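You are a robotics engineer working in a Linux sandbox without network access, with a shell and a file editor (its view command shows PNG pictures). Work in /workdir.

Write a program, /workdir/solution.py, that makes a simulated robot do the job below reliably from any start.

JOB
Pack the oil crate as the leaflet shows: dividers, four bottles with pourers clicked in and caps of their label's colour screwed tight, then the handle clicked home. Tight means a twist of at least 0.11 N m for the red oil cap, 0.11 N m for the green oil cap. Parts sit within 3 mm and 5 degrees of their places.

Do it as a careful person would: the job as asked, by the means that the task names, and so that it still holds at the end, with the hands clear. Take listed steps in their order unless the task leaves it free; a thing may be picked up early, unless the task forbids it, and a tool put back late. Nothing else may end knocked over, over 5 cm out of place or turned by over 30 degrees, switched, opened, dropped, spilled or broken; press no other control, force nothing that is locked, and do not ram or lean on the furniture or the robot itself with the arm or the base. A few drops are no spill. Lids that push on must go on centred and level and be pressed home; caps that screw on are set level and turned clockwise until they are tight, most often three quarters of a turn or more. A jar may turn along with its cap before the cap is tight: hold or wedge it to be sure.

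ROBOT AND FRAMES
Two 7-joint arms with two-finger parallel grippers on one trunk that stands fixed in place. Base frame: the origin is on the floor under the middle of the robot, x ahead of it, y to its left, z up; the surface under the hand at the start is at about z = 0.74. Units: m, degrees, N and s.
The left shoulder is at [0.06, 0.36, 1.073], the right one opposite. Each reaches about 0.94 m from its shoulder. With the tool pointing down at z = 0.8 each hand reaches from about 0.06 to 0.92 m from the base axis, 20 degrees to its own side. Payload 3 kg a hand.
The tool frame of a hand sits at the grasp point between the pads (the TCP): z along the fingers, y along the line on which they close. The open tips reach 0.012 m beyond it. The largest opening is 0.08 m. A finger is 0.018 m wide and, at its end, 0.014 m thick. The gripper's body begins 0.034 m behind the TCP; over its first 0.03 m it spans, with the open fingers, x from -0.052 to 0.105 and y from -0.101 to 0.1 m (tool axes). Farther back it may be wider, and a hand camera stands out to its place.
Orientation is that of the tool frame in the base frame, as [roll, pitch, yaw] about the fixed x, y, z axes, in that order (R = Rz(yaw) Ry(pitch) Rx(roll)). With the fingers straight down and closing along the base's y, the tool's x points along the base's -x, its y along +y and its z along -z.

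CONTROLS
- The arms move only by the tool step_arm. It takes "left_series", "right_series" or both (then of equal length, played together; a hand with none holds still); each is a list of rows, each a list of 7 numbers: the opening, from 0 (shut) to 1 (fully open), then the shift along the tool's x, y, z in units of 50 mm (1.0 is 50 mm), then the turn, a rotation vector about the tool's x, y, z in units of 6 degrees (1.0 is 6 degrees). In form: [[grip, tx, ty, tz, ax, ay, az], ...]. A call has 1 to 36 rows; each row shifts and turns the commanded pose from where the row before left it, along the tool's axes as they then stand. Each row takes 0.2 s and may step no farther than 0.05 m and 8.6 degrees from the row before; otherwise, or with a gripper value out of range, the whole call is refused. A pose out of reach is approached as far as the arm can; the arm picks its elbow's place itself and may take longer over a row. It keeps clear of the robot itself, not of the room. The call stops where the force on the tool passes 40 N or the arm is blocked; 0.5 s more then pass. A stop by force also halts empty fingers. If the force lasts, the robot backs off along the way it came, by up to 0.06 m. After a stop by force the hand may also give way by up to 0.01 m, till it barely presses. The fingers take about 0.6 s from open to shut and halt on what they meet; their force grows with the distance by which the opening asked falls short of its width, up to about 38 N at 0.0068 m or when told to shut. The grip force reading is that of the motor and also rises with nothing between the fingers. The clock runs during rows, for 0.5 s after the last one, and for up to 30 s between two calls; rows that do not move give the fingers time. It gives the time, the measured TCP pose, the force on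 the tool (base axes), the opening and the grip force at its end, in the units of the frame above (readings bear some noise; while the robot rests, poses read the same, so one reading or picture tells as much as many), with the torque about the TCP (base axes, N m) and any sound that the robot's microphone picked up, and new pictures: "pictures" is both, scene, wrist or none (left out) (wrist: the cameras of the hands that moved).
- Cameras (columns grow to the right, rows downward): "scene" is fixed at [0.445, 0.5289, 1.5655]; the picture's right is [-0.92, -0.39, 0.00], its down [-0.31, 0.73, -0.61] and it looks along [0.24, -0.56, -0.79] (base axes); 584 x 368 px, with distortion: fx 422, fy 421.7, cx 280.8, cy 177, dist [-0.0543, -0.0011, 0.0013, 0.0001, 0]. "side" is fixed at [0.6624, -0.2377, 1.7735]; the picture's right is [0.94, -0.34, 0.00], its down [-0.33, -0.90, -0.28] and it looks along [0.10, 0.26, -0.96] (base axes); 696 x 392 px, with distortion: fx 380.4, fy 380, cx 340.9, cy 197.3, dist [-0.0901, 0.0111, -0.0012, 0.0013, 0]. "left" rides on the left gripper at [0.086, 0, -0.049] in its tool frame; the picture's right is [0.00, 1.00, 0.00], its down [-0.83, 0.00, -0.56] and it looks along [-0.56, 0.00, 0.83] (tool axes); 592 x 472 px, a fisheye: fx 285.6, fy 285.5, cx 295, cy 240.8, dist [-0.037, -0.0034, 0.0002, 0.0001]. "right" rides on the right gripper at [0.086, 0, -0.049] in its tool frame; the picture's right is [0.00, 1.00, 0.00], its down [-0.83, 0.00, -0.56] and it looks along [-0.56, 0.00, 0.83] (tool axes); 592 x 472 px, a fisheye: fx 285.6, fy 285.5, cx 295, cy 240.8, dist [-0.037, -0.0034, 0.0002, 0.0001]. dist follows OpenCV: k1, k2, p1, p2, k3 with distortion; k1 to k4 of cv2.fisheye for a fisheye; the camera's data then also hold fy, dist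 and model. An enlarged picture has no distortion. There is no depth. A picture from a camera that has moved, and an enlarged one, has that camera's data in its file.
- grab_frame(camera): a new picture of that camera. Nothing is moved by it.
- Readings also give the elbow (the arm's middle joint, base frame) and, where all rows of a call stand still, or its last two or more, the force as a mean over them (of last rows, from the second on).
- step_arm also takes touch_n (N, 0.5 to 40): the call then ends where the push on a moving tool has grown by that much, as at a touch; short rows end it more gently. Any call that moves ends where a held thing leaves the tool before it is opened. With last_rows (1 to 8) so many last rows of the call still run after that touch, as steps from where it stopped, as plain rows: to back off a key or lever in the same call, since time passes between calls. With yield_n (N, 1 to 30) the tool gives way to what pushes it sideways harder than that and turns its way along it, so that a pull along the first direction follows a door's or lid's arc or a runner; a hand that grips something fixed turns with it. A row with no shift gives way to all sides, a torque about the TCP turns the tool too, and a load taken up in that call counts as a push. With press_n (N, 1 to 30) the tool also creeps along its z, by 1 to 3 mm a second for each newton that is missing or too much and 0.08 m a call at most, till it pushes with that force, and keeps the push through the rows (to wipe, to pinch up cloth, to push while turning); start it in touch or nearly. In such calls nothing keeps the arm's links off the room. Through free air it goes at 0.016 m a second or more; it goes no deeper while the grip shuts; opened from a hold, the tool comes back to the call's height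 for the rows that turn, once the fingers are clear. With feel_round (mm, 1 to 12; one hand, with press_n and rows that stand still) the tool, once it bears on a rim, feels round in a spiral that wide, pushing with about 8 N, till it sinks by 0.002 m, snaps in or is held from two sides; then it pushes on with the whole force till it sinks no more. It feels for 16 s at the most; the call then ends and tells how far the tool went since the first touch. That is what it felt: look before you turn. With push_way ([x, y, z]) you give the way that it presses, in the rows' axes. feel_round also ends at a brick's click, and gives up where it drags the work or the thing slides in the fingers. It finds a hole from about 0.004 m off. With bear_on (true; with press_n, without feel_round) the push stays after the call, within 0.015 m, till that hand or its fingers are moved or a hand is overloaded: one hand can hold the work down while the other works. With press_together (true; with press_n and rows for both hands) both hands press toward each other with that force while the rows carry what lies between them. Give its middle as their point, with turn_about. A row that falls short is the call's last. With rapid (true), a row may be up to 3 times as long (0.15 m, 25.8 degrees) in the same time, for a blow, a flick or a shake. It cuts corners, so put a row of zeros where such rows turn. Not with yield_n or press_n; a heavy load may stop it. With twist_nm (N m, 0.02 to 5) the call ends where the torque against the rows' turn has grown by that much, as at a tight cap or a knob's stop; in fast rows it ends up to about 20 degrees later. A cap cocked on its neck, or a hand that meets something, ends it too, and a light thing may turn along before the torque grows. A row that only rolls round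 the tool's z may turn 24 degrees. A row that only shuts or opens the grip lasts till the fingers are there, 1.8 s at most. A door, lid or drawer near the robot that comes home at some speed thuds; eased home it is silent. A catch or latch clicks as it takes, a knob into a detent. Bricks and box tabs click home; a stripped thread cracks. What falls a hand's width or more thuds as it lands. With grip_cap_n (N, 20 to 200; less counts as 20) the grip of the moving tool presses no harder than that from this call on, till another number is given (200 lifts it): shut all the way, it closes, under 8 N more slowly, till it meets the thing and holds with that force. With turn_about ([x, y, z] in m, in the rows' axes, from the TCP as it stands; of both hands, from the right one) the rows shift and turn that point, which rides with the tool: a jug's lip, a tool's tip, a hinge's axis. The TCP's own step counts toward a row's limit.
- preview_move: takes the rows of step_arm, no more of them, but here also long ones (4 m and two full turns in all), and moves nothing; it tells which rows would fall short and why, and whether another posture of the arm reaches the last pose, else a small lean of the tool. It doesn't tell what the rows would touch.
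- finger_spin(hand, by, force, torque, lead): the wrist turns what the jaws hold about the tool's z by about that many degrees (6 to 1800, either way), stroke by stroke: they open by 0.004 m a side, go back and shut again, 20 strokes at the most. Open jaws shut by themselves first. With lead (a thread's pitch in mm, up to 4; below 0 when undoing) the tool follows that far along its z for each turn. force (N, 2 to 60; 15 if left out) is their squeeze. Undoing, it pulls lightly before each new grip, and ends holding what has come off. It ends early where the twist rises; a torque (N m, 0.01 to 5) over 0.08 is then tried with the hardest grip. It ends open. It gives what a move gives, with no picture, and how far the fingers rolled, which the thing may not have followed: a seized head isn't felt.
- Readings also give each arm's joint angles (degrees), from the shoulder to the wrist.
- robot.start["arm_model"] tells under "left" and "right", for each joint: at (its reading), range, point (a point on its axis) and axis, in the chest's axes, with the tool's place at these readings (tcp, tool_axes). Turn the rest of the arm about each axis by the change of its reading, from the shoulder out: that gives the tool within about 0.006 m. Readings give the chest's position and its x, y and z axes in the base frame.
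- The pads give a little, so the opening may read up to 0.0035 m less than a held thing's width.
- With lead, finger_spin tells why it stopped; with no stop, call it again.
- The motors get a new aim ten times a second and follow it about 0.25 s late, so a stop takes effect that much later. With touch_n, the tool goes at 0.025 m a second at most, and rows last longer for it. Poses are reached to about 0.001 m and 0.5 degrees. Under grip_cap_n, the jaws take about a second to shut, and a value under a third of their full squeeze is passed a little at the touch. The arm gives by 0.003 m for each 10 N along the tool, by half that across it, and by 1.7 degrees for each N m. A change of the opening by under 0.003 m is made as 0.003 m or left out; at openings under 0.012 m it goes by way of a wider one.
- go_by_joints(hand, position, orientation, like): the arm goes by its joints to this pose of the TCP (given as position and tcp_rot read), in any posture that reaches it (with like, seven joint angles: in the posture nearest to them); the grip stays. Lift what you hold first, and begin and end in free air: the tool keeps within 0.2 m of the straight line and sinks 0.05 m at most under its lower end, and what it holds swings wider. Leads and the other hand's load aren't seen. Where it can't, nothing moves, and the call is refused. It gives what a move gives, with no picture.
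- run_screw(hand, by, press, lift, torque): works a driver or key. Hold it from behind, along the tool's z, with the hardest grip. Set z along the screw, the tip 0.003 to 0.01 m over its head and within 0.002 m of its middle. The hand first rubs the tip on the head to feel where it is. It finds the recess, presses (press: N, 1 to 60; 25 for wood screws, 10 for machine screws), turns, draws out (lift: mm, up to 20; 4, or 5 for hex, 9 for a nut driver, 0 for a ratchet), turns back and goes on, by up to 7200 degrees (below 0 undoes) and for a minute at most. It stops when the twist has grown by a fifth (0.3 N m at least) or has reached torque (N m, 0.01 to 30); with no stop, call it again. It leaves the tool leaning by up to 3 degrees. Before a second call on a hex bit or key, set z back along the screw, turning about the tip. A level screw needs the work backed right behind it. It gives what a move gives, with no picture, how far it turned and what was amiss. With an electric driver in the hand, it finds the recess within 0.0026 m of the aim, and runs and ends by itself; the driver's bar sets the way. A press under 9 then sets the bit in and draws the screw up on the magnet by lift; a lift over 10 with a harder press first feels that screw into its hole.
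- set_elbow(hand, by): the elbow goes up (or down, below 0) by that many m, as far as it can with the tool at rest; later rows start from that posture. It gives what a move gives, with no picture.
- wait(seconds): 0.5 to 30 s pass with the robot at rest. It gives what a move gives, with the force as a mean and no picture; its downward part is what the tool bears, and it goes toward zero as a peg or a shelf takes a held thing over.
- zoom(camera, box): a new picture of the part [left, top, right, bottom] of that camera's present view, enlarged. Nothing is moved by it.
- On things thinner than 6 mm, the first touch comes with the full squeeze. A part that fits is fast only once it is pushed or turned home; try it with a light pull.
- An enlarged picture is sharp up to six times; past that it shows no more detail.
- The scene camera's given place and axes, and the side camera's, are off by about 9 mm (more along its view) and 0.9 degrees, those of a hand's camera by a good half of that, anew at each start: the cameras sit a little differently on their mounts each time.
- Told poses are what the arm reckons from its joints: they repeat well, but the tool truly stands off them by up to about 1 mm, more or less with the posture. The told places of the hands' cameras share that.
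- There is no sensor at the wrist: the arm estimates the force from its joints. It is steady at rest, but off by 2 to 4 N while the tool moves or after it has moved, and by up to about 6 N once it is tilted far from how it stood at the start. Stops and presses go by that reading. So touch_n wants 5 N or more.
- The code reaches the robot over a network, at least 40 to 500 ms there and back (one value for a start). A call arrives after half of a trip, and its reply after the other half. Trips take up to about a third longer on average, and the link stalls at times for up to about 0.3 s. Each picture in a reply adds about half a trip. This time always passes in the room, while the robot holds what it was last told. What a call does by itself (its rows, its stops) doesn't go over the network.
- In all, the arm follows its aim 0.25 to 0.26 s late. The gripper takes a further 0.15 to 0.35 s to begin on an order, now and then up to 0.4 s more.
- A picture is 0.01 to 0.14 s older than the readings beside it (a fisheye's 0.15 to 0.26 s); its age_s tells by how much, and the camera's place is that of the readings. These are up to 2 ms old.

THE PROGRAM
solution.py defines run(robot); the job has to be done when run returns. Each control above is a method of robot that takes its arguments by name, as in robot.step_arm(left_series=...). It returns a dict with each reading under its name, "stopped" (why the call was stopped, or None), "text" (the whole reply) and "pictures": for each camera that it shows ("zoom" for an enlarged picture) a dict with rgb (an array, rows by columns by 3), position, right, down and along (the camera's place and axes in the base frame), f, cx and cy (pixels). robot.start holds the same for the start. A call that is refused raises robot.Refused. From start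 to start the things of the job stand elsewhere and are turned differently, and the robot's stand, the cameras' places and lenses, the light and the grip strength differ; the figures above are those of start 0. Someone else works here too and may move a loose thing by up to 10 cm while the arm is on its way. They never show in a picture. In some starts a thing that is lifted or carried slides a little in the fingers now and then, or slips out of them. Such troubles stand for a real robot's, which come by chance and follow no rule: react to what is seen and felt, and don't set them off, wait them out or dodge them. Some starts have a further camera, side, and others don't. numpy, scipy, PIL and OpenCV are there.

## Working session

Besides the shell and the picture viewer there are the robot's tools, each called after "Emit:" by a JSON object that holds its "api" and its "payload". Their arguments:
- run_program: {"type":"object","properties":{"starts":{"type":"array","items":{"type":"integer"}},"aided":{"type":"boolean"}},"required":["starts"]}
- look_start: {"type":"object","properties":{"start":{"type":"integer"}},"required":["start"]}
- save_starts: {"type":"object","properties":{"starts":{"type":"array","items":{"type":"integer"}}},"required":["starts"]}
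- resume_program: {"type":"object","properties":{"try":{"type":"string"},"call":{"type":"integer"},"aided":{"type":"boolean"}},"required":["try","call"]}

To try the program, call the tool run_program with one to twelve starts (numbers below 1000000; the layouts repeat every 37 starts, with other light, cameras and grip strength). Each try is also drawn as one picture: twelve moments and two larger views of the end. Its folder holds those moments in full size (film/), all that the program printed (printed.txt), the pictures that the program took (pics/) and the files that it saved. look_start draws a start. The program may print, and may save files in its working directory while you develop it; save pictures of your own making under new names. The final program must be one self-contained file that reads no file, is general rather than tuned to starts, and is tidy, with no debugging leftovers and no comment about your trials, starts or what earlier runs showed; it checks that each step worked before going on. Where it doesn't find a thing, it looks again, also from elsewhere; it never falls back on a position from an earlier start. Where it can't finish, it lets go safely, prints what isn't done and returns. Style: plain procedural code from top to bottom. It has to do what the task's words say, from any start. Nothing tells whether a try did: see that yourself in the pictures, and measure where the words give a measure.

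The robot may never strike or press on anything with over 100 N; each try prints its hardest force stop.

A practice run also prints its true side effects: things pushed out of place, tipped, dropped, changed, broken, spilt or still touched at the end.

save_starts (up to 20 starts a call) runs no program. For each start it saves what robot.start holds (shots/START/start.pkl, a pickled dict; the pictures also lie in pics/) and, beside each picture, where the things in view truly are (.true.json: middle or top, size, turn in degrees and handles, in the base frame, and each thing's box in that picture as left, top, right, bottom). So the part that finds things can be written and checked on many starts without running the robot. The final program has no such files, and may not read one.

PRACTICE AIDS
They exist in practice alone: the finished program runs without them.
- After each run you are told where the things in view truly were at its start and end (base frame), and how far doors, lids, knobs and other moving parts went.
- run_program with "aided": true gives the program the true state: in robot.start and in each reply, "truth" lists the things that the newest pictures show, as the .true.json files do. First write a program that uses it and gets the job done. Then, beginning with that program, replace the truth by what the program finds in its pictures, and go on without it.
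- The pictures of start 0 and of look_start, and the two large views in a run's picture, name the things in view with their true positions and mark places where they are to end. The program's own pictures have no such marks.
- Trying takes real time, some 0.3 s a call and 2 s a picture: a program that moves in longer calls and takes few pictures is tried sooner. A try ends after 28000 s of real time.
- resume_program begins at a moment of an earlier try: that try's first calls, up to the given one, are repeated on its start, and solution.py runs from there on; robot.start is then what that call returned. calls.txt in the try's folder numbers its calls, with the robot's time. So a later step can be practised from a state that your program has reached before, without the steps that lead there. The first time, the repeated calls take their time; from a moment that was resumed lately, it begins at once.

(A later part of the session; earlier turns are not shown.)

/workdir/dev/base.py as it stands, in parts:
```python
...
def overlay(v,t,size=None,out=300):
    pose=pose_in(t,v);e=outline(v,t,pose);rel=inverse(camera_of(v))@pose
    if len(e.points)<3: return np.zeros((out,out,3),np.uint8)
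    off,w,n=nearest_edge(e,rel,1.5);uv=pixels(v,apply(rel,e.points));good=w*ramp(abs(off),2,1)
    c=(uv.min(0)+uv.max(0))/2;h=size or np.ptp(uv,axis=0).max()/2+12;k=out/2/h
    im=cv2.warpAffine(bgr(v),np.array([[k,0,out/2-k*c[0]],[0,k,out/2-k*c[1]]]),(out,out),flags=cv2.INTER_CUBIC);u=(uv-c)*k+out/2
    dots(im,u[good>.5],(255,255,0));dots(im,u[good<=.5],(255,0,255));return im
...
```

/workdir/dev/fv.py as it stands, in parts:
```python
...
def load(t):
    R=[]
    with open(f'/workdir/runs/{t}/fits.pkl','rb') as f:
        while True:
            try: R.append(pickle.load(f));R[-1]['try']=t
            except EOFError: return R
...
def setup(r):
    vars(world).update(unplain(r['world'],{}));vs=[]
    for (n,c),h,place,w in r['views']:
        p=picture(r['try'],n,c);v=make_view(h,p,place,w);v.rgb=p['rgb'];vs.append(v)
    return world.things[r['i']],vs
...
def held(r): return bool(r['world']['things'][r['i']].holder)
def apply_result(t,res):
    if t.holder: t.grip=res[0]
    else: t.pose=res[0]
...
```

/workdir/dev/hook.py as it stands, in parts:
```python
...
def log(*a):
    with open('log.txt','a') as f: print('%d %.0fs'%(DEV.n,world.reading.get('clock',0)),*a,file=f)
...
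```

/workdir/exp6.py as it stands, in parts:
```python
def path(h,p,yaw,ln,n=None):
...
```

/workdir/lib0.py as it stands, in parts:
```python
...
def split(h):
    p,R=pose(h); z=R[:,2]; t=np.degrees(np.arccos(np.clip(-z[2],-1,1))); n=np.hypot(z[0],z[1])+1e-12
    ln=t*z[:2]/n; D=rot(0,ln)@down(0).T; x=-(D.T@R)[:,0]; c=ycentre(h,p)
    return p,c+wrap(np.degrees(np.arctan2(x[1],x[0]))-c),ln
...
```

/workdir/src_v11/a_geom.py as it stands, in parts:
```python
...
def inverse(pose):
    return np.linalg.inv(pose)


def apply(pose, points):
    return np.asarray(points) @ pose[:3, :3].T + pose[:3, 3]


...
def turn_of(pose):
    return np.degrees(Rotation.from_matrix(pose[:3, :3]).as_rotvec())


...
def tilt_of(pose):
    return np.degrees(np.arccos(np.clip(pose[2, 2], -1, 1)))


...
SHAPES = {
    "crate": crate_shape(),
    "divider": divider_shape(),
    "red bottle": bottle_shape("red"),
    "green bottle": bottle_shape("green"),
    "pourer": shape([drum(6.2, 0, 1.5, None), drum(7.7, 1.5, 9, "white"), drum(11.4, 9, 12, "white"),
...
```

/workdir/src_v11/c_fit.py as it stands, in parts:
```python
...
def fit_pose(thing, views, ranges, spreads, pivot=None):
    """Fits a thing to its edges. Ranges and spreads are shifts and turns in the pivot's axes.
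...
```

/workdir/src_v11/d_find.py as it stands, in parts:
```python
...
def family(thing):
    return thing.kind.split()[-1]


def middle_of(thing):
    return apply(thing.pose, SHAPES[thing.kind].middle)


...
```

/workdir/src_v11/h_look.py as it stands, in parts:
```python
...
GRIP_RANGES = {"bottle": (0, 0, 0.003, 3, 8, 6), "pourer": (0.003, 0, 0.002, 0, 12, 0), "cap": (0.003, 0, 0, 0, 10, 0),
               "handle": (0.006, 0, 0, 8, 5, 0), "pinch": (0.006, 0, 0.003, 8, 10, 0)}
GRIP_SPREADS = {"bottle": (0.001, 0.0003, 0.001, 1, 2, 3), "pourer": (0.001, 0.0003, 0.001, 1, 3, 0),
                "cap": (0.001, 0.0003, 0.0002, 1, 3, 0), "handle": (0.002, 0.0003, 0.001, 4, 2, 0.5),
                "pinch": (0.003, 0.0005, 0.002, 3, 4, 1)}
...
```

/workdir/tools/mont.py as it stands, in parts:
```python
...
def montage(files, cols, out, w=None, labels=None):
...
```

```bash
cd /workdir && awk '$1>=185 && $1<=215' runs/075_start209/log.txt | grep -v 'locate crate' | cut -c1-200; grep -h -A3 'PASS' runs/0[5-7]*/log.txt | grep 'grip' | cut -c1-170 | tail -60; cat dev/fv.py; cat src/c_fit.py | sed -n 1,175p
```

```text
185 553s     l  {'touch_n': 8} [0.6462, 0.2619, 0.774] [179.6, -0.1, 39.3] F [-0.3, -0.8, 1.3] w 0.0737 []
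186 555s PASS red bottle by left w 56.6
189 566s   grip red bottle True q 0.58 n 202 change [-1.5  0.3  1.9] [-0.8  5.2  0.1] err [ 0.3 -1.6  0.9] yaw 3.3 tilt 50.2/45
190 568s   grip red bottle True q 0.64 n 245 change [ 2.5 -0.2 -2. ] [ 0.9 -5.4  0. ] err [0.2 0.9 0.6] yaw -0.3 tilt 44.8/45
195 575s     r  {'touch_n': 8} [0.6671, -0.0182, 1.0405] [-179.9, 44.8, -90.3] F [-1.5, -1.2, -0.8] w 0.0415 []
199 585s   width 0.0259 J r [21.9, 21.5, 0.0, 101.2, 55.1, 52.5, -101.4]
203 592s   grip red bottle True q 0.70 n 350 change [ 1.   0.1 -1.6] [-0.6  0.2 -0.5] err [-0.1  1.1  1. ] yaw 0.7 tilt 0.7/0
206 596s     r  {'touch_n': 8} [0.622, -0.0165, 0.93] [-179.5, 0.1, -102.4] F [-0.1, -2.2, -4.8] w 0.0259 []
209 602s     r  {'touch_n': 6} [0.6224, -0.0153, 0.8687] [-179.2, 0.5, -102.3] F [-0.5, -1.1, -1.9] w 0.0259 ['stopped in row 15 (right hand): TOUCH']
209 602s   EASE red bottle True h 1.1 J r [39.8, 33.5, -9.1, 102.7, 7.1, 43.4, -50.5] wiggles []
213 606s   locate red bottle True q 0.65 n 266 moved [1.  0.3 0.8] err [-0.7  1.4  1.1] yaw 0.3 tilt 0.0/0
213 606s   HOME red bottle True [1.  0.3 0. ] ([0.658, -0.026], 123.0)
213 606s STATE stage 3 cpu 142
213 606s TAKE right pourer [0.672, -0.328, 0.772] yaw 90 lean 0 -> seat [0.622, -0.017, 0.895] yaw 93 lean 0 cost 0.0
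215 611s   locate pourer True q 0.87 n 109 moved [-0.9  0.7  0.1] err [0.7 1.3 0.7] yaw 0.0 tilt 0.0/0
171 417s   grip red bottle True q 0.60 n 225 change [-0.7  0.2 -0.2] [-0.2  0.3 -0.3] err [ 0.5  0.8 -0.3] yaw 0.3 tilt 45.8/45
172 419s   grip red bottle True q 0.62 n 225 change [-0.1 -0.   0.2] [ 0.5  0.1 -0.1] err [ 0.6  0.6 -0.2] yaw 0.0 tilt 45.9/45
130 395s   grip divider True q 0.76 n 225 change [ 0.2 -0.1 -0.3] [-0.4 -0.3 -0.2] err [-0.5  0.5  0.2] yaw 0.2 tilt 134.5/135
131 397s   grip divider True q 0.79 n 225 change [-0.1  0.2  0. ] [ 0.5  0.1 -0. ] err [-0.1  0.6  0.1] yaw 0.1 tilt 135.0/135
215 575s   grip green bottle True q 0.43 n 195 wide 0.61 change [ 3.5  0.5 -3.7] [  0.2 -14.3  -0.4] err [  0.2 -12.1   8.4] yaw -0.6 tilt 31.0/45
216 580s   grip green bottle True q 0.35 n 155 wide 0.49 change [ 2.3  0.1 -0.3] [-1.2 25.7 -0.1] err [ 0.1  1.1 -4.5] yaw 0.3 tilt 56.7/45
254 731s   grip green bottle True q 0.61 n 228 change [ 0.4  0.  -1.4] [-1.4 -0.7 -0.6] err [-0.7  2.7  3.1] yaw -0.5 tilt 44.1/45
255 733s   grip green bottle True q 0.74 n 227 change [ 4.  -0.4 -1.3] [ 0.5  1.  -0.8] err [ 1.2 -0.5  0.7] yaw -0.3 tilt 45.2/45
500 1626s   grip handle True q 0.62 n 368 change [-0.4 -0.2  0.5] [-0.2 -0.3 -0.2] err [-0.1  0.8  0.8] yaw 0.4 tilt 44.6/45
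501 1628s   grip handle True q 0.62 n 347 change [ 0.4 -0.1 -0.4] [ 0.1  0.1 -0. ] err [-0.2  0.3  0.8] yaw 0.4 tilt 44.8/45
449 1258s   grip handle True q 0.67 n 330 change [ 5.   0.5 -6.5] [ 1.4 -0.1  0.3] err [-0.3  0.2  0.1] yaw -0.1 tilt 63.9/64
450 1260s   grip handle True q 0.60 n 252 change [-0.3 -0.  -0.3] [ 0.3 -0.1  0.1] err [ 0.1 -0.2  1. ] yaw 0.6 tilt 64.0/64
425 1184s   grip handle True q 0.53 n 340 wide 0.52 change [-1.2  0.6  0.9] [ 0.  -0.5 -0.2] err [-0.4 -0.   0.7] yaw 0.2 tilt 44.6/45
426 1189s   grip handle True q 0.43 n 339 wide 0.43 change [3.1 0.1 0.3] [-0.1  0.2 -0.1] err [-0.6 -1.3 -1.7] yaw 0.3 tilt 44.8/45
421 1169s   grip handle True q 0.53 n 297 wide 0.53 change [-1.  -0.3  1.2] [ 0.2 -0.5  0.3] err [ 0.  -0.6  0.5] yaw -0.2 tilt 44.7/44
422 1174s   grip handle True q 0.53 n 281 wide 0.53 change [ 0.1 -0.1 -0.1] [ 0.1 -0.2 -0.2] err [-0.1 -0.5  0.7] yaw -0.1 tilt 44.6/44
96 312s   grip divider True q 0.73 n 229 change [ 0.6  0.  -0. ] [-0.6  0.   0.2] err [-0.5  0.5 -0.6] yaw -0.2 tilt 127.2/127
97 314s   grip divider True q 0.71 n 180 change [ 0.  -0.1  0.3] [-0.4 -0.   0. ] err [-0.6  0.3  0.1] yaw -0.2 tilt 126.8/127
113 382s   grip divider True q 0.83 n 206 change [-1.1  0.2  0.2] [0.3 0.2 0.1] err [-0.   0.5 -1. ] yaw 0.5 tilt 135.2/136
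114 383s   grip divider True q 0.77 n 205 change [-1.   0.1  0.8] [ 0.4 -0.   0. ] err [ 0.9 -0.6 -1.6] yaw -0.5 tilt 135.6/136
154 443s   grip red bottle True q 0.49 n 218 wide 0.56 change [-1.  -0.   1.2] [1.1 4.7 0.1] err [-0.  -1.1  0.4] yaw 1.8 tilt 49.5/45
155 448s   grip red bottle True q 0.54 n 220 wide 0.74 change [2.  0.3 9.1] [-1.8  8.7  0. ] err [ 0.3 -6.1 -7.5] yaw 8.7 tilt 58.2/45
189 566s   grip red bottle True q 0.58 n 202 change [-1.5  0.3  1.9] [-0.8  5.2  0.1] err [ 0.3 -1.6  0.9] yaw 3.3 tilt 50.2/45
190 568s   grip red bottle True q 0.64 n 245 change [ 2.5 -0.2 -2. ] [ 0.9 -5.4  0. ] err [0.2 0.9 0.6] yaw -0.3 tilt 44.8/45
"""replay of logged fits: load(try) -> records; setup(rec) -> thing, views"""
from base import *
import json,base
def load(t):
    R=[]
    with open(f'/workdir/runs/{t}/fits.pkl','rb') as f:
        while True:
            try: R.append(pickle.load(f));R[-1]['try']=t
            except EOFError: return R
def unplain(o,memo):
    if id(o) in memo: return memo[id(o)]
    if isinstance(o,SimpleNamespace):
        n=memo[id(o)]=Thing(None,None) if o.is_thing else SimpleNamespace();n.__dict__.update({k:unplain(v,memo) for k,v in vars(o).items() if k!='is_thing'});return n
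    if isinstance(o,list): return [unplain(x,memo) for x in o]
    if isinstance(o,dict): return {k:unplain(v,memo) for k,v in o.items()}
    return o
INDEX={}
def picture(t,n,c):
    if (t,c) not in INDEX:
        INDEX[t,c]={int(cv2.imread(f)[::7,::7].astype(int).sum()):f[:-4] for f in glob.glob(f'/workdir/runs/{t}/pics/*_{c}.png')}
    b=INDEX[t,c].get(n) or f'/workdir/runs/{t}/pics/{n:03d}_{c}';p=json.load(open(b+'.json'));p['rgb']=cv2.imread(b+'.png')[...,::-1].copy();return p
def setup(r):
    vars(world).update(unplain(r['world'],{}));vs=[]
    for (n,c),h,place,w in r['views']:
        p=picture(r['try'],n,c);v=make_view(h,p,place,w);v.rgb=p['rgb'];vs.append(v)
    return world.things[r['i']],vs
def kind(r): return r['world']['things'][r['i']].kind
def held(r): return bool(r['world']['things'][r['i']].holder)
def apply_result(t,res):
    if t.holder: t.grip=res[0]
    else: t.pose=res[0]
def show(recs,out='a',cols=4,size=460,refit=False):
    ims=[];lab=[]
    for r in recs:
        t,vs=setup(r);res=fit_pose(t,vs,*r['args']) if refit else r['result'];apply_result(t,res)
        ims.append(overlay(vs[-1],t,None,size));lab.append('%s %d %s q%.2f'%(r['try'][-7:],r['n'],t.kind,res[1]))
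    montage(ims,cols,f'/workdir/view/{out}.png',None,lab)
if __name__=='__main__':
    recs=[]
    for a in sys.argv[1:]:
        t,ns=a.split(':');recs+=[r for r in load(t) if r['n'] in map(int,ns.split(','))]
    show(recs)
def load_state(t,n):
    world.dropped=[]
    vars(world).update(unplain(pickle.load(open(f'/workdir/runs/{t}/state{n:04d}.pkl','rb')),{}))
    world.reading={h+k:v for h in HANDS for k,v in (('_position',world.aim[h][:3,3]),('_tcp_rot',Rotation.from_matrix(world.aim[h][:3,:3]).as_euler('xyz',degrees=True)),('_gripper_width',world.opening[h]),('_joint angles',[0,0,0,0,0,0,-45]))}
def view_of(t,n,h,w=.08,cam=None):
    b=f'/workdir/runs/{t}/pics/{n:03d}_{cam or h}';p=json.load(open(b+'.json'));p['rgb']=cv2.imread(b+'.png')[...,::-1].copy()
    R=np.column_stack([p['right'],p['down'],p['along']])@NOMINAL_MOUNT[:3,:3].T
    return make_view(h,p,np.array(p['position'])-R@NOMINAL_MOUNT[:3,3],w)
def surveys(t):
    ns=sorted(int(f.split('/')[-1][:-9]) for f in glob.glob(f'/workdir/runs/{t}/pics/*_left.png'))
    import os
    ns=[n for n in ns if n and os.path.exists(f'/workdir/runs/{t}/pics/{n:03d}_right.png')]
    return [ns[k:k+5] for k in range(0,len(ns),5)]
def survey_views(t,k): return [view_of(t,n,h) for n in surveys(t)[k] for h in HANDS]


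def ramp(values, zero, one):
    return np.clip((values - zero) / (one - zero), 0, 1)


def band(values, rise_from, rise_to, fall_from, fall_to):
    return ramp(values, rise_from, rise_to) * ramp(values, fall_to, fall_from)


def tint_map(view, tint):
    """How much each pixel looks like a material, judged against the wood of the table."""
    if tint not in view.maps:
        light, red, yellow = np.moveaxis(view.image - world.wood[view.hand], 2, 0)
        pale = band(red, -0.3, -0.22, -0.1, -0.05) * ramp(yellow, -0.07, -0.13)
        if tint == "red":
            likeness = ramp(red, 0.2, 0.4) * ramp(yellow - 0.3 * red, -0.14, -0.24)
        elif tint == "green":
            likeness = ramp(red, -0.2, -0.36)
        elif tint == "white":
            likeness = pale * (0.6 + 0.4 * ramp(light, -0.5, -0.2))
        elif tint == "pine":
            likeness = band(red, 0.035, 0.075, 0.3, 0.38) * band(yellow, -0.04, 0.02, 0.26, 0.34)
        elif tint == "walnut":
            dark = ramp(light, 0.25, -0.05)
            likeness = ramp(red + 0.4 * yellow, 0.03, 0.08) * ramp(red, 0.42, 0.32) * dark * ramp(yellow, 0.34, 0.26)
        elif tint == "brass":
            likeness = ramp(yellow - red, 0.05, 0.16) * ramp(red, -0.2, -0.12)
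        elif tint == "glass":
            likeness = band(red, -0.26, -0.18, -0.06, -0.02) * ramp(yellow, -0.1, -0.04) * ramp(light, -0.9, -0.6)
        elif tint == "table":
            likeness = ramp(abs(red), 0.1, 0.06) * ramp(abs(yellow - 0.01), 0.12, 0.07) * ramp(light, -0.6, -0.4)
        elif tint == "tray":
            likeness = ramp(light, -0.2, -0.35) * ramp(yellow, -0.08, -0.14)
        elif tint == "bright":
            likeness = light + 2 * yellow
        else:
            likeness = np.ones_like(light)
        view.maps[tint] = likeness.astype(np.float32)
    return view.maps[tint]


# ---------------------------------------------------------------- fitting edges

def pose_in(thing, view):
    """Where a thing was when the picture was taken: a held one rides with its tool."""
    return view.tool @ thing.grip if thing.holder == view.hand else thing.pose


def in_sight(view, points, apart_from):
    """Which points are in the picture and behind neither the hand nor a known thing."""
    eye = camera_of(view)[:3, 3]
    seen = in_picture(view, project(view, points)) & ~behind_hand(view, points)
    for other in world.things:
        if other is not apart_from and seen.any():
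            back = inverse(pose_in(other, view))
            own_eye, own_points = apply(back, eye), apply(back, points)
            near = seen & hidden(own_eye, own_points, [SHAPES[other.kind].hull])
            if near.any():
                seen[near] = ~hidden(own_eye, own_points[near], SHAPES[other.kind].solids)
    return seen


def outline(view, thing, pose, limit=400):
    """Samples of the edges that the thing would show at this pose, in its own axes."""
    model = SHAPES[thing.kind]
    eye = apply(inverse(pose), camera_of(view)[:3, 3])
    first, second = [((eye - model.points) * face).sum(1) > 0 for face in model.faces]
    keep = np.flatnonzero(np.where(model.smooth, first != second, first | second))
    keep = keep[~hidden(eye, model.points[keep], model.solids)]
    keep = keep[in_sight(view, apply(pose, model.points[keep]), thing)]
    keep = keep[np.unique(np.linspace(0, len(keep) - 1, min(limit, len(keep))).astype(int))]
    return SimpleNamespace(view=view, points=model.points[keep], tangents=model.tangents[keep], tints=model.tints[keep],
                           inward=-(model.faces[0] + model.faces[1])[keep], crease=(first & second)[keep])


def trace(edges, pose):
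    """Pixel places of edge samples at a pose in the camera's axes, and their normals toward the inside."""
    spots = pixels(edges.view, apply(pose, edges.points))
    along = pixels(edges.view, apply(pose, edges.points + 1e-4 * edges.tangents)) - spots
    inward = pixels(edges.view, apply(pose, edges.points + 1e-4 * edges.inward)) - spots
    normals = along[:, ::-1] * [1, -1] / (np.linalg.norm(along, axis=1)[:, None] + 1e-12)
    return spots, normals * np.where((normals * inward).sum(1) < 0, -1, 1)[:, None]


def tint_at(edges, spots):
    likeness = np.zeros(spots.shape[:-1], np.float32)
    for tint in set(edges.tints):
        likeness[edges.tints == tint] = sample(tint_map(edges.view, tint), spots[edges.tints == tint])
    return likeness


def contrast(edges, spots, normals, gap):
    """The step across each sample, and how well the colours on its two sides suit the thing."""
    image = edges.view.image
    spots, near, far = [values.astype(np.float32) for values in (spots, gap * normals, np.maximum(gap, 2.5) * normals)]
    step = np.sqrt((sample(image, spots + near) - sample(image, spots - near)) ** 2 @ np.ones(3, np.float32))
    inner, outer = tint_at(edges, spots + far), tint_at(edges, spots - far)
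    either = edges.crease[:, None] | (edges.tints == "any")[:, None]
    return step, 0.15 + 0.85 * np.where(either, np.maximum(inner, outer), inner * (1 - 0.4 * outer))


def slopes(all_edges, poses, values, free):
    """How the samples' pixels move with each of the free values."""
    moved = []
    for nudged in [values] + [values + 1e-5 * np.eye(len(values))[k] for k in free]:
        moved.append(np.vstack([pixels(edges.view, apply(pose, edges.points))
                                for edges, pose in zip(all_edges, poses(nudged))]))
    rates = (np.stack(moved[1:], -1) - moved[0][..., None]) / 1e-5
    return np.split(rates, np.cumsum([len(edges.points) for edges in all_edges])[:-1])


def search(all_edges, poses, values, ranges):
    """Tries a grid of values within the ranges and returns those under which the edges show best."""
    free = np.flatnonzero(ranges)
    count = {1: 20, 2: 12, 3: 7, 4: 4}[len(free)]
    tries = grid(*[span(ranges[k], ranges[k] / count) for k in free])
    score = np.zeros(len(tries))
    for edges, pose, rates in zip(all_edges, poses(values), slopes(all_edges, poses, values, free)):
        spots, normals = trace(edges, pose)
        stride = np.linalg.norm(np.einsum("nik,ni->nk", rates, normals) * ranges[free] / count, axis=1)
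        gap = np.clip(0.7 * stride, 1.3, 8)[:, None, None]
        step, suits = contrast(edges, spots[:, None] + tries @ rates.swapaxes(1, 2), normals[:, None], gap)
        score += ramp(stride, 0, 0.3 * stride.max() + 1e-9) @ (step / (step + 0.15) * suits)
    best = values.copy()
    best[free] += tries[np.argmax(score * (1 - 0.03 * ((tries / ranges[free]) ** 2).sum(1)))]
    return best


def nearest_edge(edges, pose, window):
    """Offset in pixels to the likeliest edge across each sample, and a weight for it."""
    spots, normals = trace(edges, pose)
    offsets = span(2 * window + 1, 0.5)
    line = spots[:, None] + normals[:, None] * offsets[:, None]
    sideways = normals[:, None, ::-1] * [1, -1]
    step, suits = np.mean([contrast(edges, line + k * sideways, normals[:, None], 1.0) for k in (-1.2, 0, 1.2)], axis=0)
    peak = (step >= np.roll(step, -1, 1)) & (step > np.roll(step, 1, 1))
    peak[:, [0, -1]] = False
    merit = peak * suits * step / (step + 0.15) * np.exp(-0.5 * (offsets / window) ** 2)
    best = np.clip(merit.argmax(1), 1, len(offsets) - 2)
    rows = np.arange(len(best))
    before, top, after = step[rows, best - 1], step[rows, best], step[rows, best + 1]
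    offset = offsets[best] + peak[rows, best] * 0.25 * (before - after) / np.minimum(before - 2 * top + after, -1e-6)
    return offset, peak[rows, best] * suits[rows, best] * ramp(top, 0.025, 0.1), normals


def settle(all_edges, poses, values, spreads, windows):
    """Robust least squares on the edges; returns the values and the share of the samples that agree."""
    free = np.flatnonzero(spreads)
    values, start = values.copy(), values[free]
    for window in windows:
        found = [nearest_edge(edges, pose, window) for edges, pose in zip(all_edges, poses(values))]
        offset, weight, normals = [np.concatenate(part) for part in zip(*found)]
        rates = np.einsum("nik,ni->nk", np.vstack(slopes(all_edges, poses, values, free)), normals)
        stiffness, change = 1 / spreads[free] ** 2, np.zeros(len(free))
        for scale in (1, 0.6, 0.4):
            weighted = rates.T * weight / (1 + ((offset - rates @ change) / (window * scale)) ** 2) ** 2
            pull = weighted @ offset + stiffness * (start - values[free])
            change = np.linalg.solve(weighted @ rates + np.diag(stiffness), pull)
        values[free] += change
    return values, np.mean(weight * ramp(abs(offset - rates @ change), 2.0, 1.0))


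def fit_pose(thing, views, ranges, spreads, pivot=None):
    """Fits a thing to its edges. Ranges and spreads are shifts and turns in the pivot's axes.

    Returns the pose (of a held thing: in the tool's axes), how well it fits, and how many samples told.
    """
    pose = thing.grip if thing.holder else thing.pose
    pivot = frame(apply(pose, SHAPES[thing.kind].middle)) if pivot is None else pivot
    bases = [pose_in(thing, view) @ inverse(pose) for view in views]
    ranges, spreads = np.array(ranges, float), np.array(spreads, float)
    quality = count = 0
    for scale in (1, 0.25, 0):
        if scale and not ranges.any():
```

```bash
cd /workdir/dev && export OMP_NUM_THREADS=1 OPENBLAS_NUM_THREADS=1 && cat > pv.py <<'E'
from fv import *
R=[r for r in load('075_start209') if r['n'] in (154,155,189,190)]
ims=[];lab=[]
seen=set()
for r in R:
    if r['n'] in seen: continue
    seen.add(r['n'])
    t,vs=setup(r)
    for v in vs:
        ims.append(overlay(v,t,None,330));lab.append('%d before'%r['n'])
    apply_result(t,r['result']);t.pose=vs[0].tool@t.grip
    for v in vs:
        ims.append(overlay(v,t,None,330));lab.append('%d after q%.2f'%(r['n'],r['result'][1]))
montage(ims,4,'/workdir/view/a.png',None,lab)
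E
timeout 200 python pv.py; sed -n 175,200p ../src/c_fit.py; cat base.py | head -30
```

```text
        if scale and not ranges.any():
            continue
        limit = 40 + 120 // len(views) if scale else 400
        seen = [(outline(view, thing, base @ pose, limit), inverse(camera_of(view)) @ base)
                for view, base in zip(views, bases)]
        seen = [(edges, lens) for edges, lens in seen if len(edges.points) > 5]
        if not seen:
            return pose, 0, 0

        def moved(values):
            return pivot @ frame(values[:3], values[3:]) @ inverse(pivot) @ pose

        def poses(values):
            changed = moved(values)
            return [lens @ changed for _, lens in seen]

        all_edges = [edges for edges, _ in seen]
        if scale:
            values = search(all_edges, poses, np.zeros(6), ranges * scale)
        else:
            values, quality = settle(all_edges, poses, np.zeros(6), spreads, (3, 2, 1.5))
            count = sum(len(edges.points) for edges in all_edges)
        pose = moved(values)
    return pose, quality, count


import sys,pickle,time,glob
sys.path.insert(0,'/workdir/tools')
from mont import montage
for f in sorted(glob.glob('/workdir/src/[a-z]_*.py')): exec(compile(open(f).read(),f,'exec'))
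np.set_printoptions(linewidth=200,suppress=True,precision=3)
SS=[0,1,2,3,4,6,7,8,9,10,11,12]
_mv=make_view
def make_view(h,p,*a):
    v=_mv(h,p,*a);v.rgb=p['rgb'];return v
def kind_of(t):
    n=t['name']
    if 'divider' in n: return 'divider'
    return {'oil gift crate':'crate','sesame oil bottle':'red bottle','perilla oil bottle':'green bottle','oil pourer':'pourer','red oil cap':'red cap','green oil cap':'green cap','crate handle':'handle'}[n]
def true_things(T):
    out={}
    for t in T:
        k=kind_of(t);out[k,tuple(t['centre'])]=SimpleNamespace(kind=k,pose=upright(*t['centre'][:2],t['foot_top_z'][0],t['yaw']),tilt=t['tilt'],packed=False,centre=np.array(t['centre']),state='loose',holder=None)
        if k=='divider' and t['tilt']>170: o=out[k,tuple(t['centre'])];o.pose=o.pose@resting(k,(180,0,0))
    return list(out.values())
def survey_set(s):
    d=pickle.load(open(f'/workdir/runs/014_start{s}/survey.pkl','rb'))
    return [make_view(v[0],v[1],v[2],.08) for v in d['views']],true_things(d['truth'][-16:] if 0 else d['truth']),d
def bgr(v,g=.8): return (255*(v.rgb[...,::-1]/255.)**g).astype(np.uint8).copy()
def dots(im,uv,col=(255,0,255),r=14):
    for u in uv:
        if abs(u).max()<2000: cv2.circle(im,(int(u[0]*16),int(u[1]*16)),r,col,-1,cv2.LINE_AA,4)
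    return im
def quick_setup(s,views):
    MS=pickle.load(open('/workdir/dev/ms.pkl','rb'));world.mount={};world.wood={}
    G=grid(np.arange(.58,.9,.01),np.arange(-.5,.45,.01),[.74])
```

View /workdir/view/a.png

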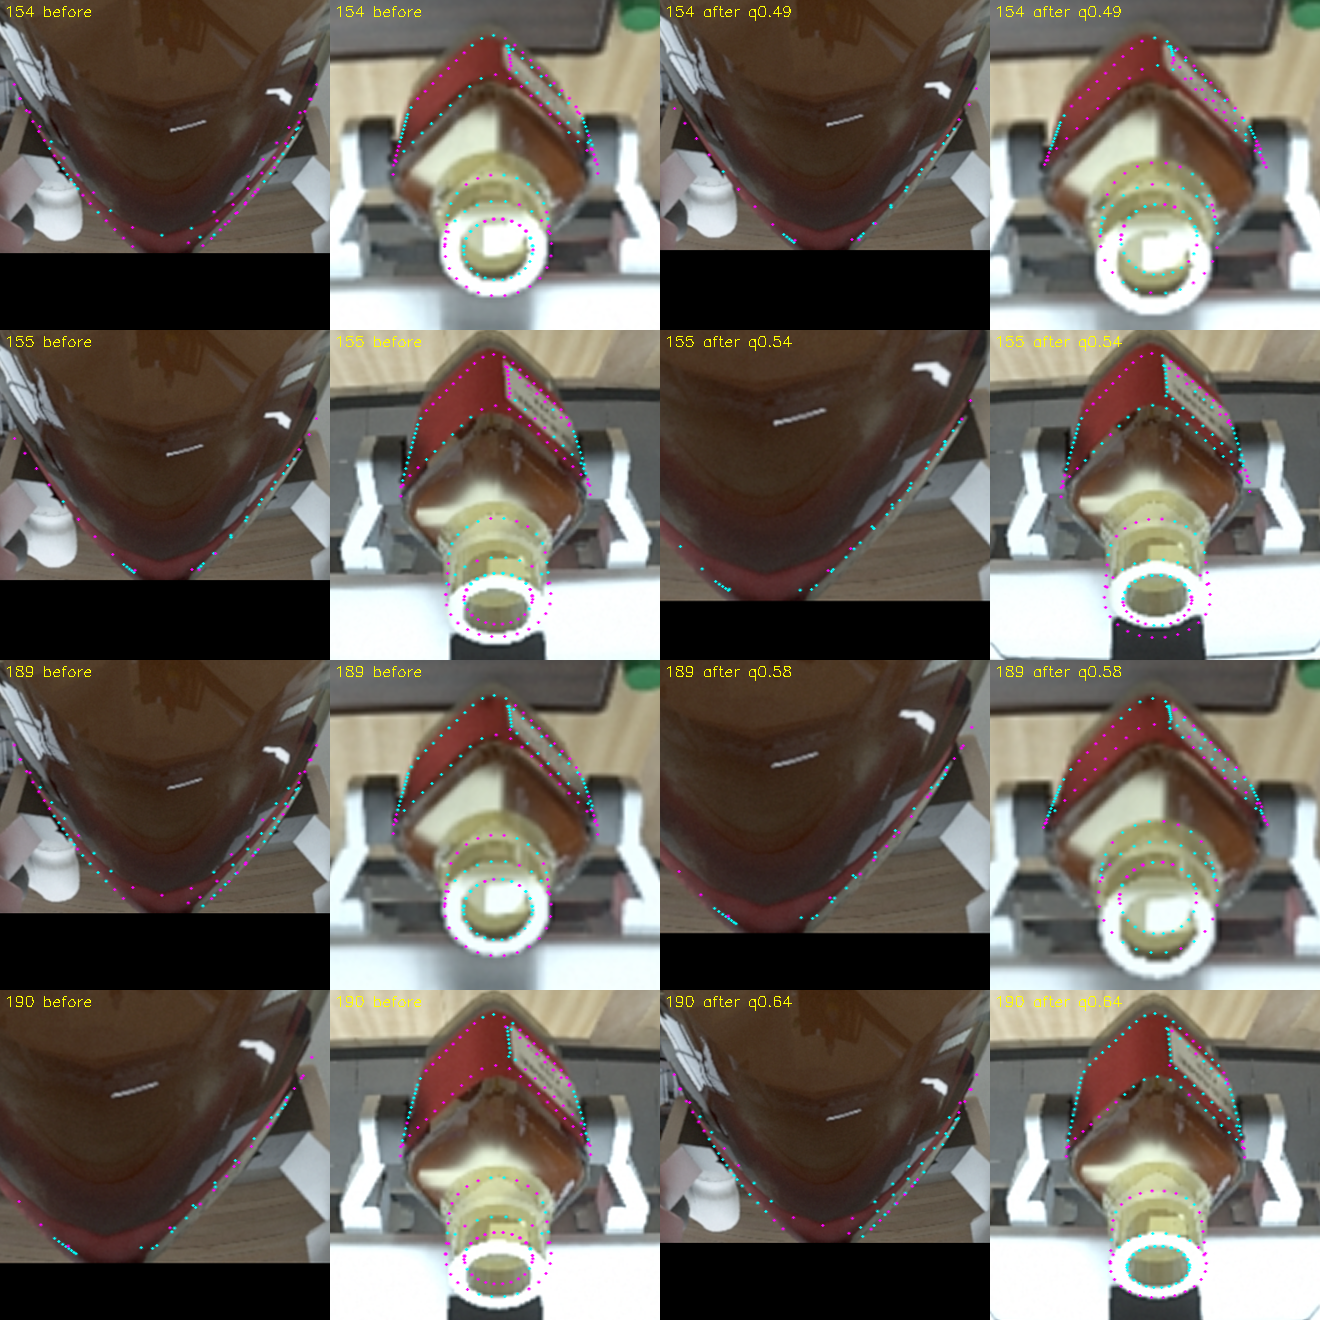

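```bash
cd /workdir/dev && export OMP_NUM_THREADS=1 OPENBLAS_NUM_THREADS=1 && grep -l 'PASS' ../runs/*/log.txt | tr '\n' ' '; cat > pw.py <<'E'
from fv import *
import re,os
KINDS={'oil gift crate':'crate','slotted divider':'divider','sesame oil bottle':'red bottle','perilla oil bottle':'green bottle','oil pourer':'pourer','red oil cap':'red cap','green oil cap':'green cap','crate handle':'handle'}
def err(t,r):
    c=[x for x in r['truth'] or [] if KINDS.get(x['name'])==t.kind]
    if not c: return ''
    x=min(c,key=lambda x:np.linalg.norm(x['centre']-middle_of(t)))
    return '%4.1fmm %5.1f°'%(np.linalg.norm(middle_of(t)-x['centre'])*1e3,tilt_of(t.pose)-x['tilt'])
for f in sorted(glob.glob('/workdir/runs/*/log.txt')):
    L=open(f).read()
    if 'PASS' not in L or not os.path.exists(f[:-7]+'fits.pkl'): continue
    tr=f.split('/')[-2]
    if tr<'045': continue
    try: R=[r for r in load(tr) if held(r) and len(r['views'])==2 and r['views'][0][1]!=r['views'][1][1]]
    except Exception as e: continue
    seen=set();last=None
    for r in R:
        if r['n'] in seen: continue
        seen.add(r['n'])
        try: t,vs=setup(r)
        except Exception as e: print(tr,'skip');continue
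        if last and r['n']-last[0]<=2: t.grip=last[1]
        g0=t.grip;last=(r['n'],g0);out=[]
        t.pose=vs[0].tool@t.grip;out.append('prior '+err(t,r))
        for name,views,rg in (('both',vs,GRIP_RANGES['pinch']),('both0',vs,(0,)*6),('taker',vs[1:],GRIP_RANGES['pinch']),('taker0',vs[1:],(0,)*6)):
            t.grip=g0;t.pose=vs[0].tool@t.grip
            if name.startswith('taker'):
                g,q,n=fit_pose(t,views,rg,GRIP_SPREADS['pinch'],np.eye(4))
            else: g,q,n=fit_pose(t,views,rg,GRIP_SPREADS['pinch'],np.eye(4))
            t.grip=g;t.pose=vs[0].tool@g;out.append('%s q%.2f %s'%(name,q,err(t,r)))
        print(tr,r['n'],t.kind,' | '.join(out))
E
timeout 550 python pw.py
```

```text
../runs/039_start7/log.txt ../runs/040_start7/log.txt ../runs/052_start83/log.txt ../runs/058_start128/log.txt ../runs/061_start158/log.txt ../runs/061_start160/log.txt ../runs/069_start177/log.txt ../runs/069_start178/log.txt ../runs/069_start183/log.txt ../runs/069_start184/log.txt ../runs/072_start193/log.txt ../runs/075_start209/log.txt 052_start83 171 red bottle prior  1.1mm   0.6° | both q0.59  0.7mm   0.8° | both0 q0.59  0.7mm   0.8° | taker q0.66  2.5mm  -0.2° | taker0 q0.66  1.9mm  -0.1°
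052_start83 172 red bottle prior  1.1mm   0.6° | both q0.64  0.7mm   0.8° | both0 q0.64  0.7mm   0.7° | taker q0.76  2.0mm  -0.3° | taker0 q0.75  1.9mm  -0.2°
058_start128 130 divider prior  1.4mm  -0.3° | both q0.77  1.4mm  -1.1° | both0 q0.77  1.4mm  -1.1° | taker q0.80  1.3mm  -0.6° | taker0 q0.81  1.5mm  -0.9°
058_start128 131 divider prior  1.4mm  -0.3° | both q0.78  1.1mm  -0.0° | both0 q0.76  1.2mm  -0.1° | taker q0.82  1.9mm   0.0° | taker0 q0.82  1.8mm   0.0°
058_start128 215 green bottle prior  2.9mm   0.3° | both q0.38  2.7mm  -0.6° | both0 q0.45  1.7mm   0.5° | taker q0.65  3.2mm  -0.4° | taker0 q0.45  1.3mm   0.0°
058_start128 216 green bottle prior  2.9mm   0.3° | both q0.45  4.4mm   0.3° | both0 q0.44  3.6mm   0.7° | taker q0.75  1.3mm   0.5° | taker0 q0.41  3.9mm   0.8°
058_start128 254 green bottle prior  5.1mm  -0.2° | both q0.61  4.4mm  -1.0° | both0 q0.51  3.7mm   0.2° | taker q0.67  2.7mm  -0.8° | taker0 q0.58  1.8mm   0.3°
058_start128 255 green bottle prior  4.2mm  -0.2° | both q0.73  1.5mm  -0.1° | both0 q0.46  0.7mm   2.5° | taker q0.80  1.4mm   0.1° | taker0 q0.39  1.9mm   0.5°
061_start160 500 handle prior  0.9mm  -0.1° | both q0.62  1.3mm  -0.4° | both0 q0.63  0.8mm  -0.4° | taker q0.83  0.4mm  -0.4° | taker0 q0.83  0.4mm  -0.4°
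061_start160 501 handle prior  0.9mm  -0.1° | both q0.58  1.1mm  -0.4° | both0 q0.58  1.1mm  -0.4° | taker q0.74  4.0mm  -0.5° | taker0 q0.79  0.7mm  -0.5°
069_start177 449 handle prior  8.5mm  -0.1° | both q0.62  4.4mm  -0.1° | both0 q0.53  6.0mm   0.6° | taker q0.71  4.5mm   0.2° | taker0 q0.56  7.9mm  -0.4°
069_start177 450 handle prior  8.1mm  -0.1° | both q0.50  6.8mm  -1.5° | both0 q0.28  6.6mm  -0.2° | taker q0.61  6.8mm  -0.8° | taker0 q0.29  7.7mm  -0.7°
069_start178 425 handle prior  1.4mm   0.1° | both q0.52  0.9mm  -0.4° | both0 q0.52  0.9mm  -0.4° | taker q0.62  5.4mm  -0.3° | taker0 q0.62  0.6mm  -0.5°
069_start178 426 handle prior  0.7mm   0.1° | both q0.47  1.2mm  -0.3° | both0 q0.47  1.2mm  -0.3° | taker q0.53  2.2mm  -0.1° | taker0 q0.51  1.0mm  -0.2°
069_start183 421 handle prior  1.6mm   1.2° | both q0.54  0.8mm   0.7° | both0 q0.53  0.8mm   0.7° | taker q0.59  1.6mm   0.6° | taker0 q0.58  1.5mm   0.8°
069_start183 422 handle prior  1.6mm   1.2° | both q0.51  1.0mm   0.6° | both0 q0.51  1.0mm   0.6° | taker q0.53  1.6mm   0.5° | taker0 q0.52  1.7mm   0.6°
069_start184 96 divider prior  0.2mm   0.9° | both q0.69  0.8mm   0.3° | both0 q0.68  0.8mm   0.3° | taker q0.78  1.0mm   0.4° | taker0 q0.78  1.0mm   0.4°
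069_start184 97 divider prior  1.1mm   0.9° | both q0.70  1.1mm  -0.6° | both0 q0.70  1.1mm  -0.5° | taker q0.79  1.1mm  -0.5° | taker0 q0.78  1.1mm  -0.0°
072_start193 113 divider prior  1.7mm  -1.2° | both q0.82  1.4mm  -0.7° | both0 q0.81  1.6mm   0.1° | taker q0.78  1.1mm  -1.0° | taker0 q0.78  1.2mm   0.6°
072_start193 114 divider prior  1.6mm  -1.2° | both q0.74  1.7mm  -0.4° | both0 q0.75  1.7mm  -0.4° | taker q0.70  1.8mm  -0.1° | taker0 q0.70  1.6mm  -0.3°
075_start209 154 red bottle prior  0.6mm  -0.3° | both q0.48  1.2mm   3.9° | both0 q0.54  1.1mm  -0.2° | taker q0.58  6.4mm   2.4° | taker0 q0.60  1.6mm  -0.1°
075_start209 155 red bottle prior  0.6mm  -0.3° | both q0.63  2.3mm  -0.6° | both0 q0.61  1.9mm  -0.6° | taker q0.73  0.9mm  -0.7° | taker0 q0.74  0.9mm  -0.7°
075_start209 189 red bottle prior  1.4mm  -0.1° | both q0.54  7.6mm   4.9° | both0 q0.62  1.7mm  -0.0° | taker q0.63  1.8mm  -0.3° | taker0 q0.64  1.6mm  -0.2°
075_start209 190 red bottle prior  1.1mm  -0.1° | both q0.65  1.0mm  -0.1° | both0 q0.65  0.9mm  -0.1° | taker q0.74  0.4mm  -0.8° | taker0 q0.74  0.4mm  -0.8°
```

```bash
cd /workdir/dev && export OMP_NUM_THREADS=1 OPENBLAS_NUM_THREADS=1 && cat > px.py <<'E'
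from fv import *
import os,collections
KINDS={'oil gift crate':'crate','slotted divider':'divider','sesame oil bottle':'red bottle','perilla oil bottle':'green bottle','oil pourer':'pourer','red oil cap':'red cap','green oil cap':'green cap','crate handle':'handle'}
def err(t,r):
    c=[x for x in r['truth'] or [] if KINDS.get(x['name'])==t.kind]
    if not c: return None
    x=min(c,key=lambda x:np.linalg.norm(x['centre']-middle_of(t)))
    return np.linalg.norm(middle_of(t)-x['centre'])*1e3,tilt_of(t.pose)-x['tilt']
S=collections.defaultdict(list)
for f in sorted(glob.glob('/workdir/runs/%s_*/log.txt'%sys.argv[1])):
    tr=f.split('/')[-2]
    R=[r for r in load(tr) if held(r) and len(r['views'])==2 and r['views'][0][1]==r['views'][1][1]]
    seen=set()
    for r in R:
        if r['n'] in seen: continue
        seen.add(r['n'])
        t,vs=setup(r);g0=t.grip;res=[]
        for k in (1,0):
            t.grip=g0
            g,q,n=fit_pose(t,vs,k*np.array(r['args'][0]),*r['args'][1:]) if k==0 else r['result']
            t.grip=g;t.pose=vs[0].tool@g;res.append((q,err(t,r),g))
        if res[0][1] is None: continue
        d=res[0][2]@inverse(res[1][2]);mid=apply(res[0][2],SHAPES[t.kind].middle)-apply(res[1][2],SHAPES[t.kind].middle)
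        S[family(t)].append((res[0][1][0],max(res,key=lambda x:x[0])[1][0],abs(res[0][1][1]),abs(max(res,key=lambda x:x[0])[1][1])))
        if res[1][0]>res[0][0] and (np.linalg.norm(mid)>.0008 or np.linalg.norm(turn_of(d))>1.5): print(tr,r['n'],t.kind,'search q%.2f %.1fmm %.1f°'%(res[0][0],*res[0][1]),'| still q%.2f %.1fmm %.1f°'%(res[1][0],*res[1][1]),flush=True)
for k,v in S.items(): print(k,len(v),np.mean(v,0),np.max(v,0))
E
(timeout 550 python px.py 075 > /tmp/a.txt &  timeout 550 python px.py 070 > /tmp/b.txt; wait); cat /tmp/a.txt /tmp/b.txt
```

```text
075_start216 421 handle search q0.58 0.8mm 0.5° | still q0.58 0.7mm 0.3°
bottle 57 [1.159 1.157 0.458 0.446] [2.004 2.004 1.25  1.25 ]
pourer 51 [0.841 0.84  0.853 0.822] [2.01  2.01  2.678 2.486]
cap 54 [0.848 0.849 0.443 0.442] [2.221 2.221 1.188 1.493]
handle 12 [1.681 1.717 0.368 0.349] [6.286 6.874 0.744 0.744]
070_start185 424 handle search q0.45 1.5mm 0.5° | still q0.46 1.7mm 0.3°
070_start188 349 handle search q0.52 1.0mm -0.3° | still q0.52 0.5mm -0.4°
bottle 61 [1.359 1.354 0.473 0.475] [7.945 7.945 2.111 2.111]
pourer 50 [0.87  0.881 0.914 0.89 ] [1.831 1.817 2.368 2.368]
cap 51 [0.834 0.831 0.461 0.44 ] [1.879 1.879 1.385 1.385]
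handle 11 [1.193 1.156 0.369 0.322] [2.059 2.059 0.714 0.714]
```

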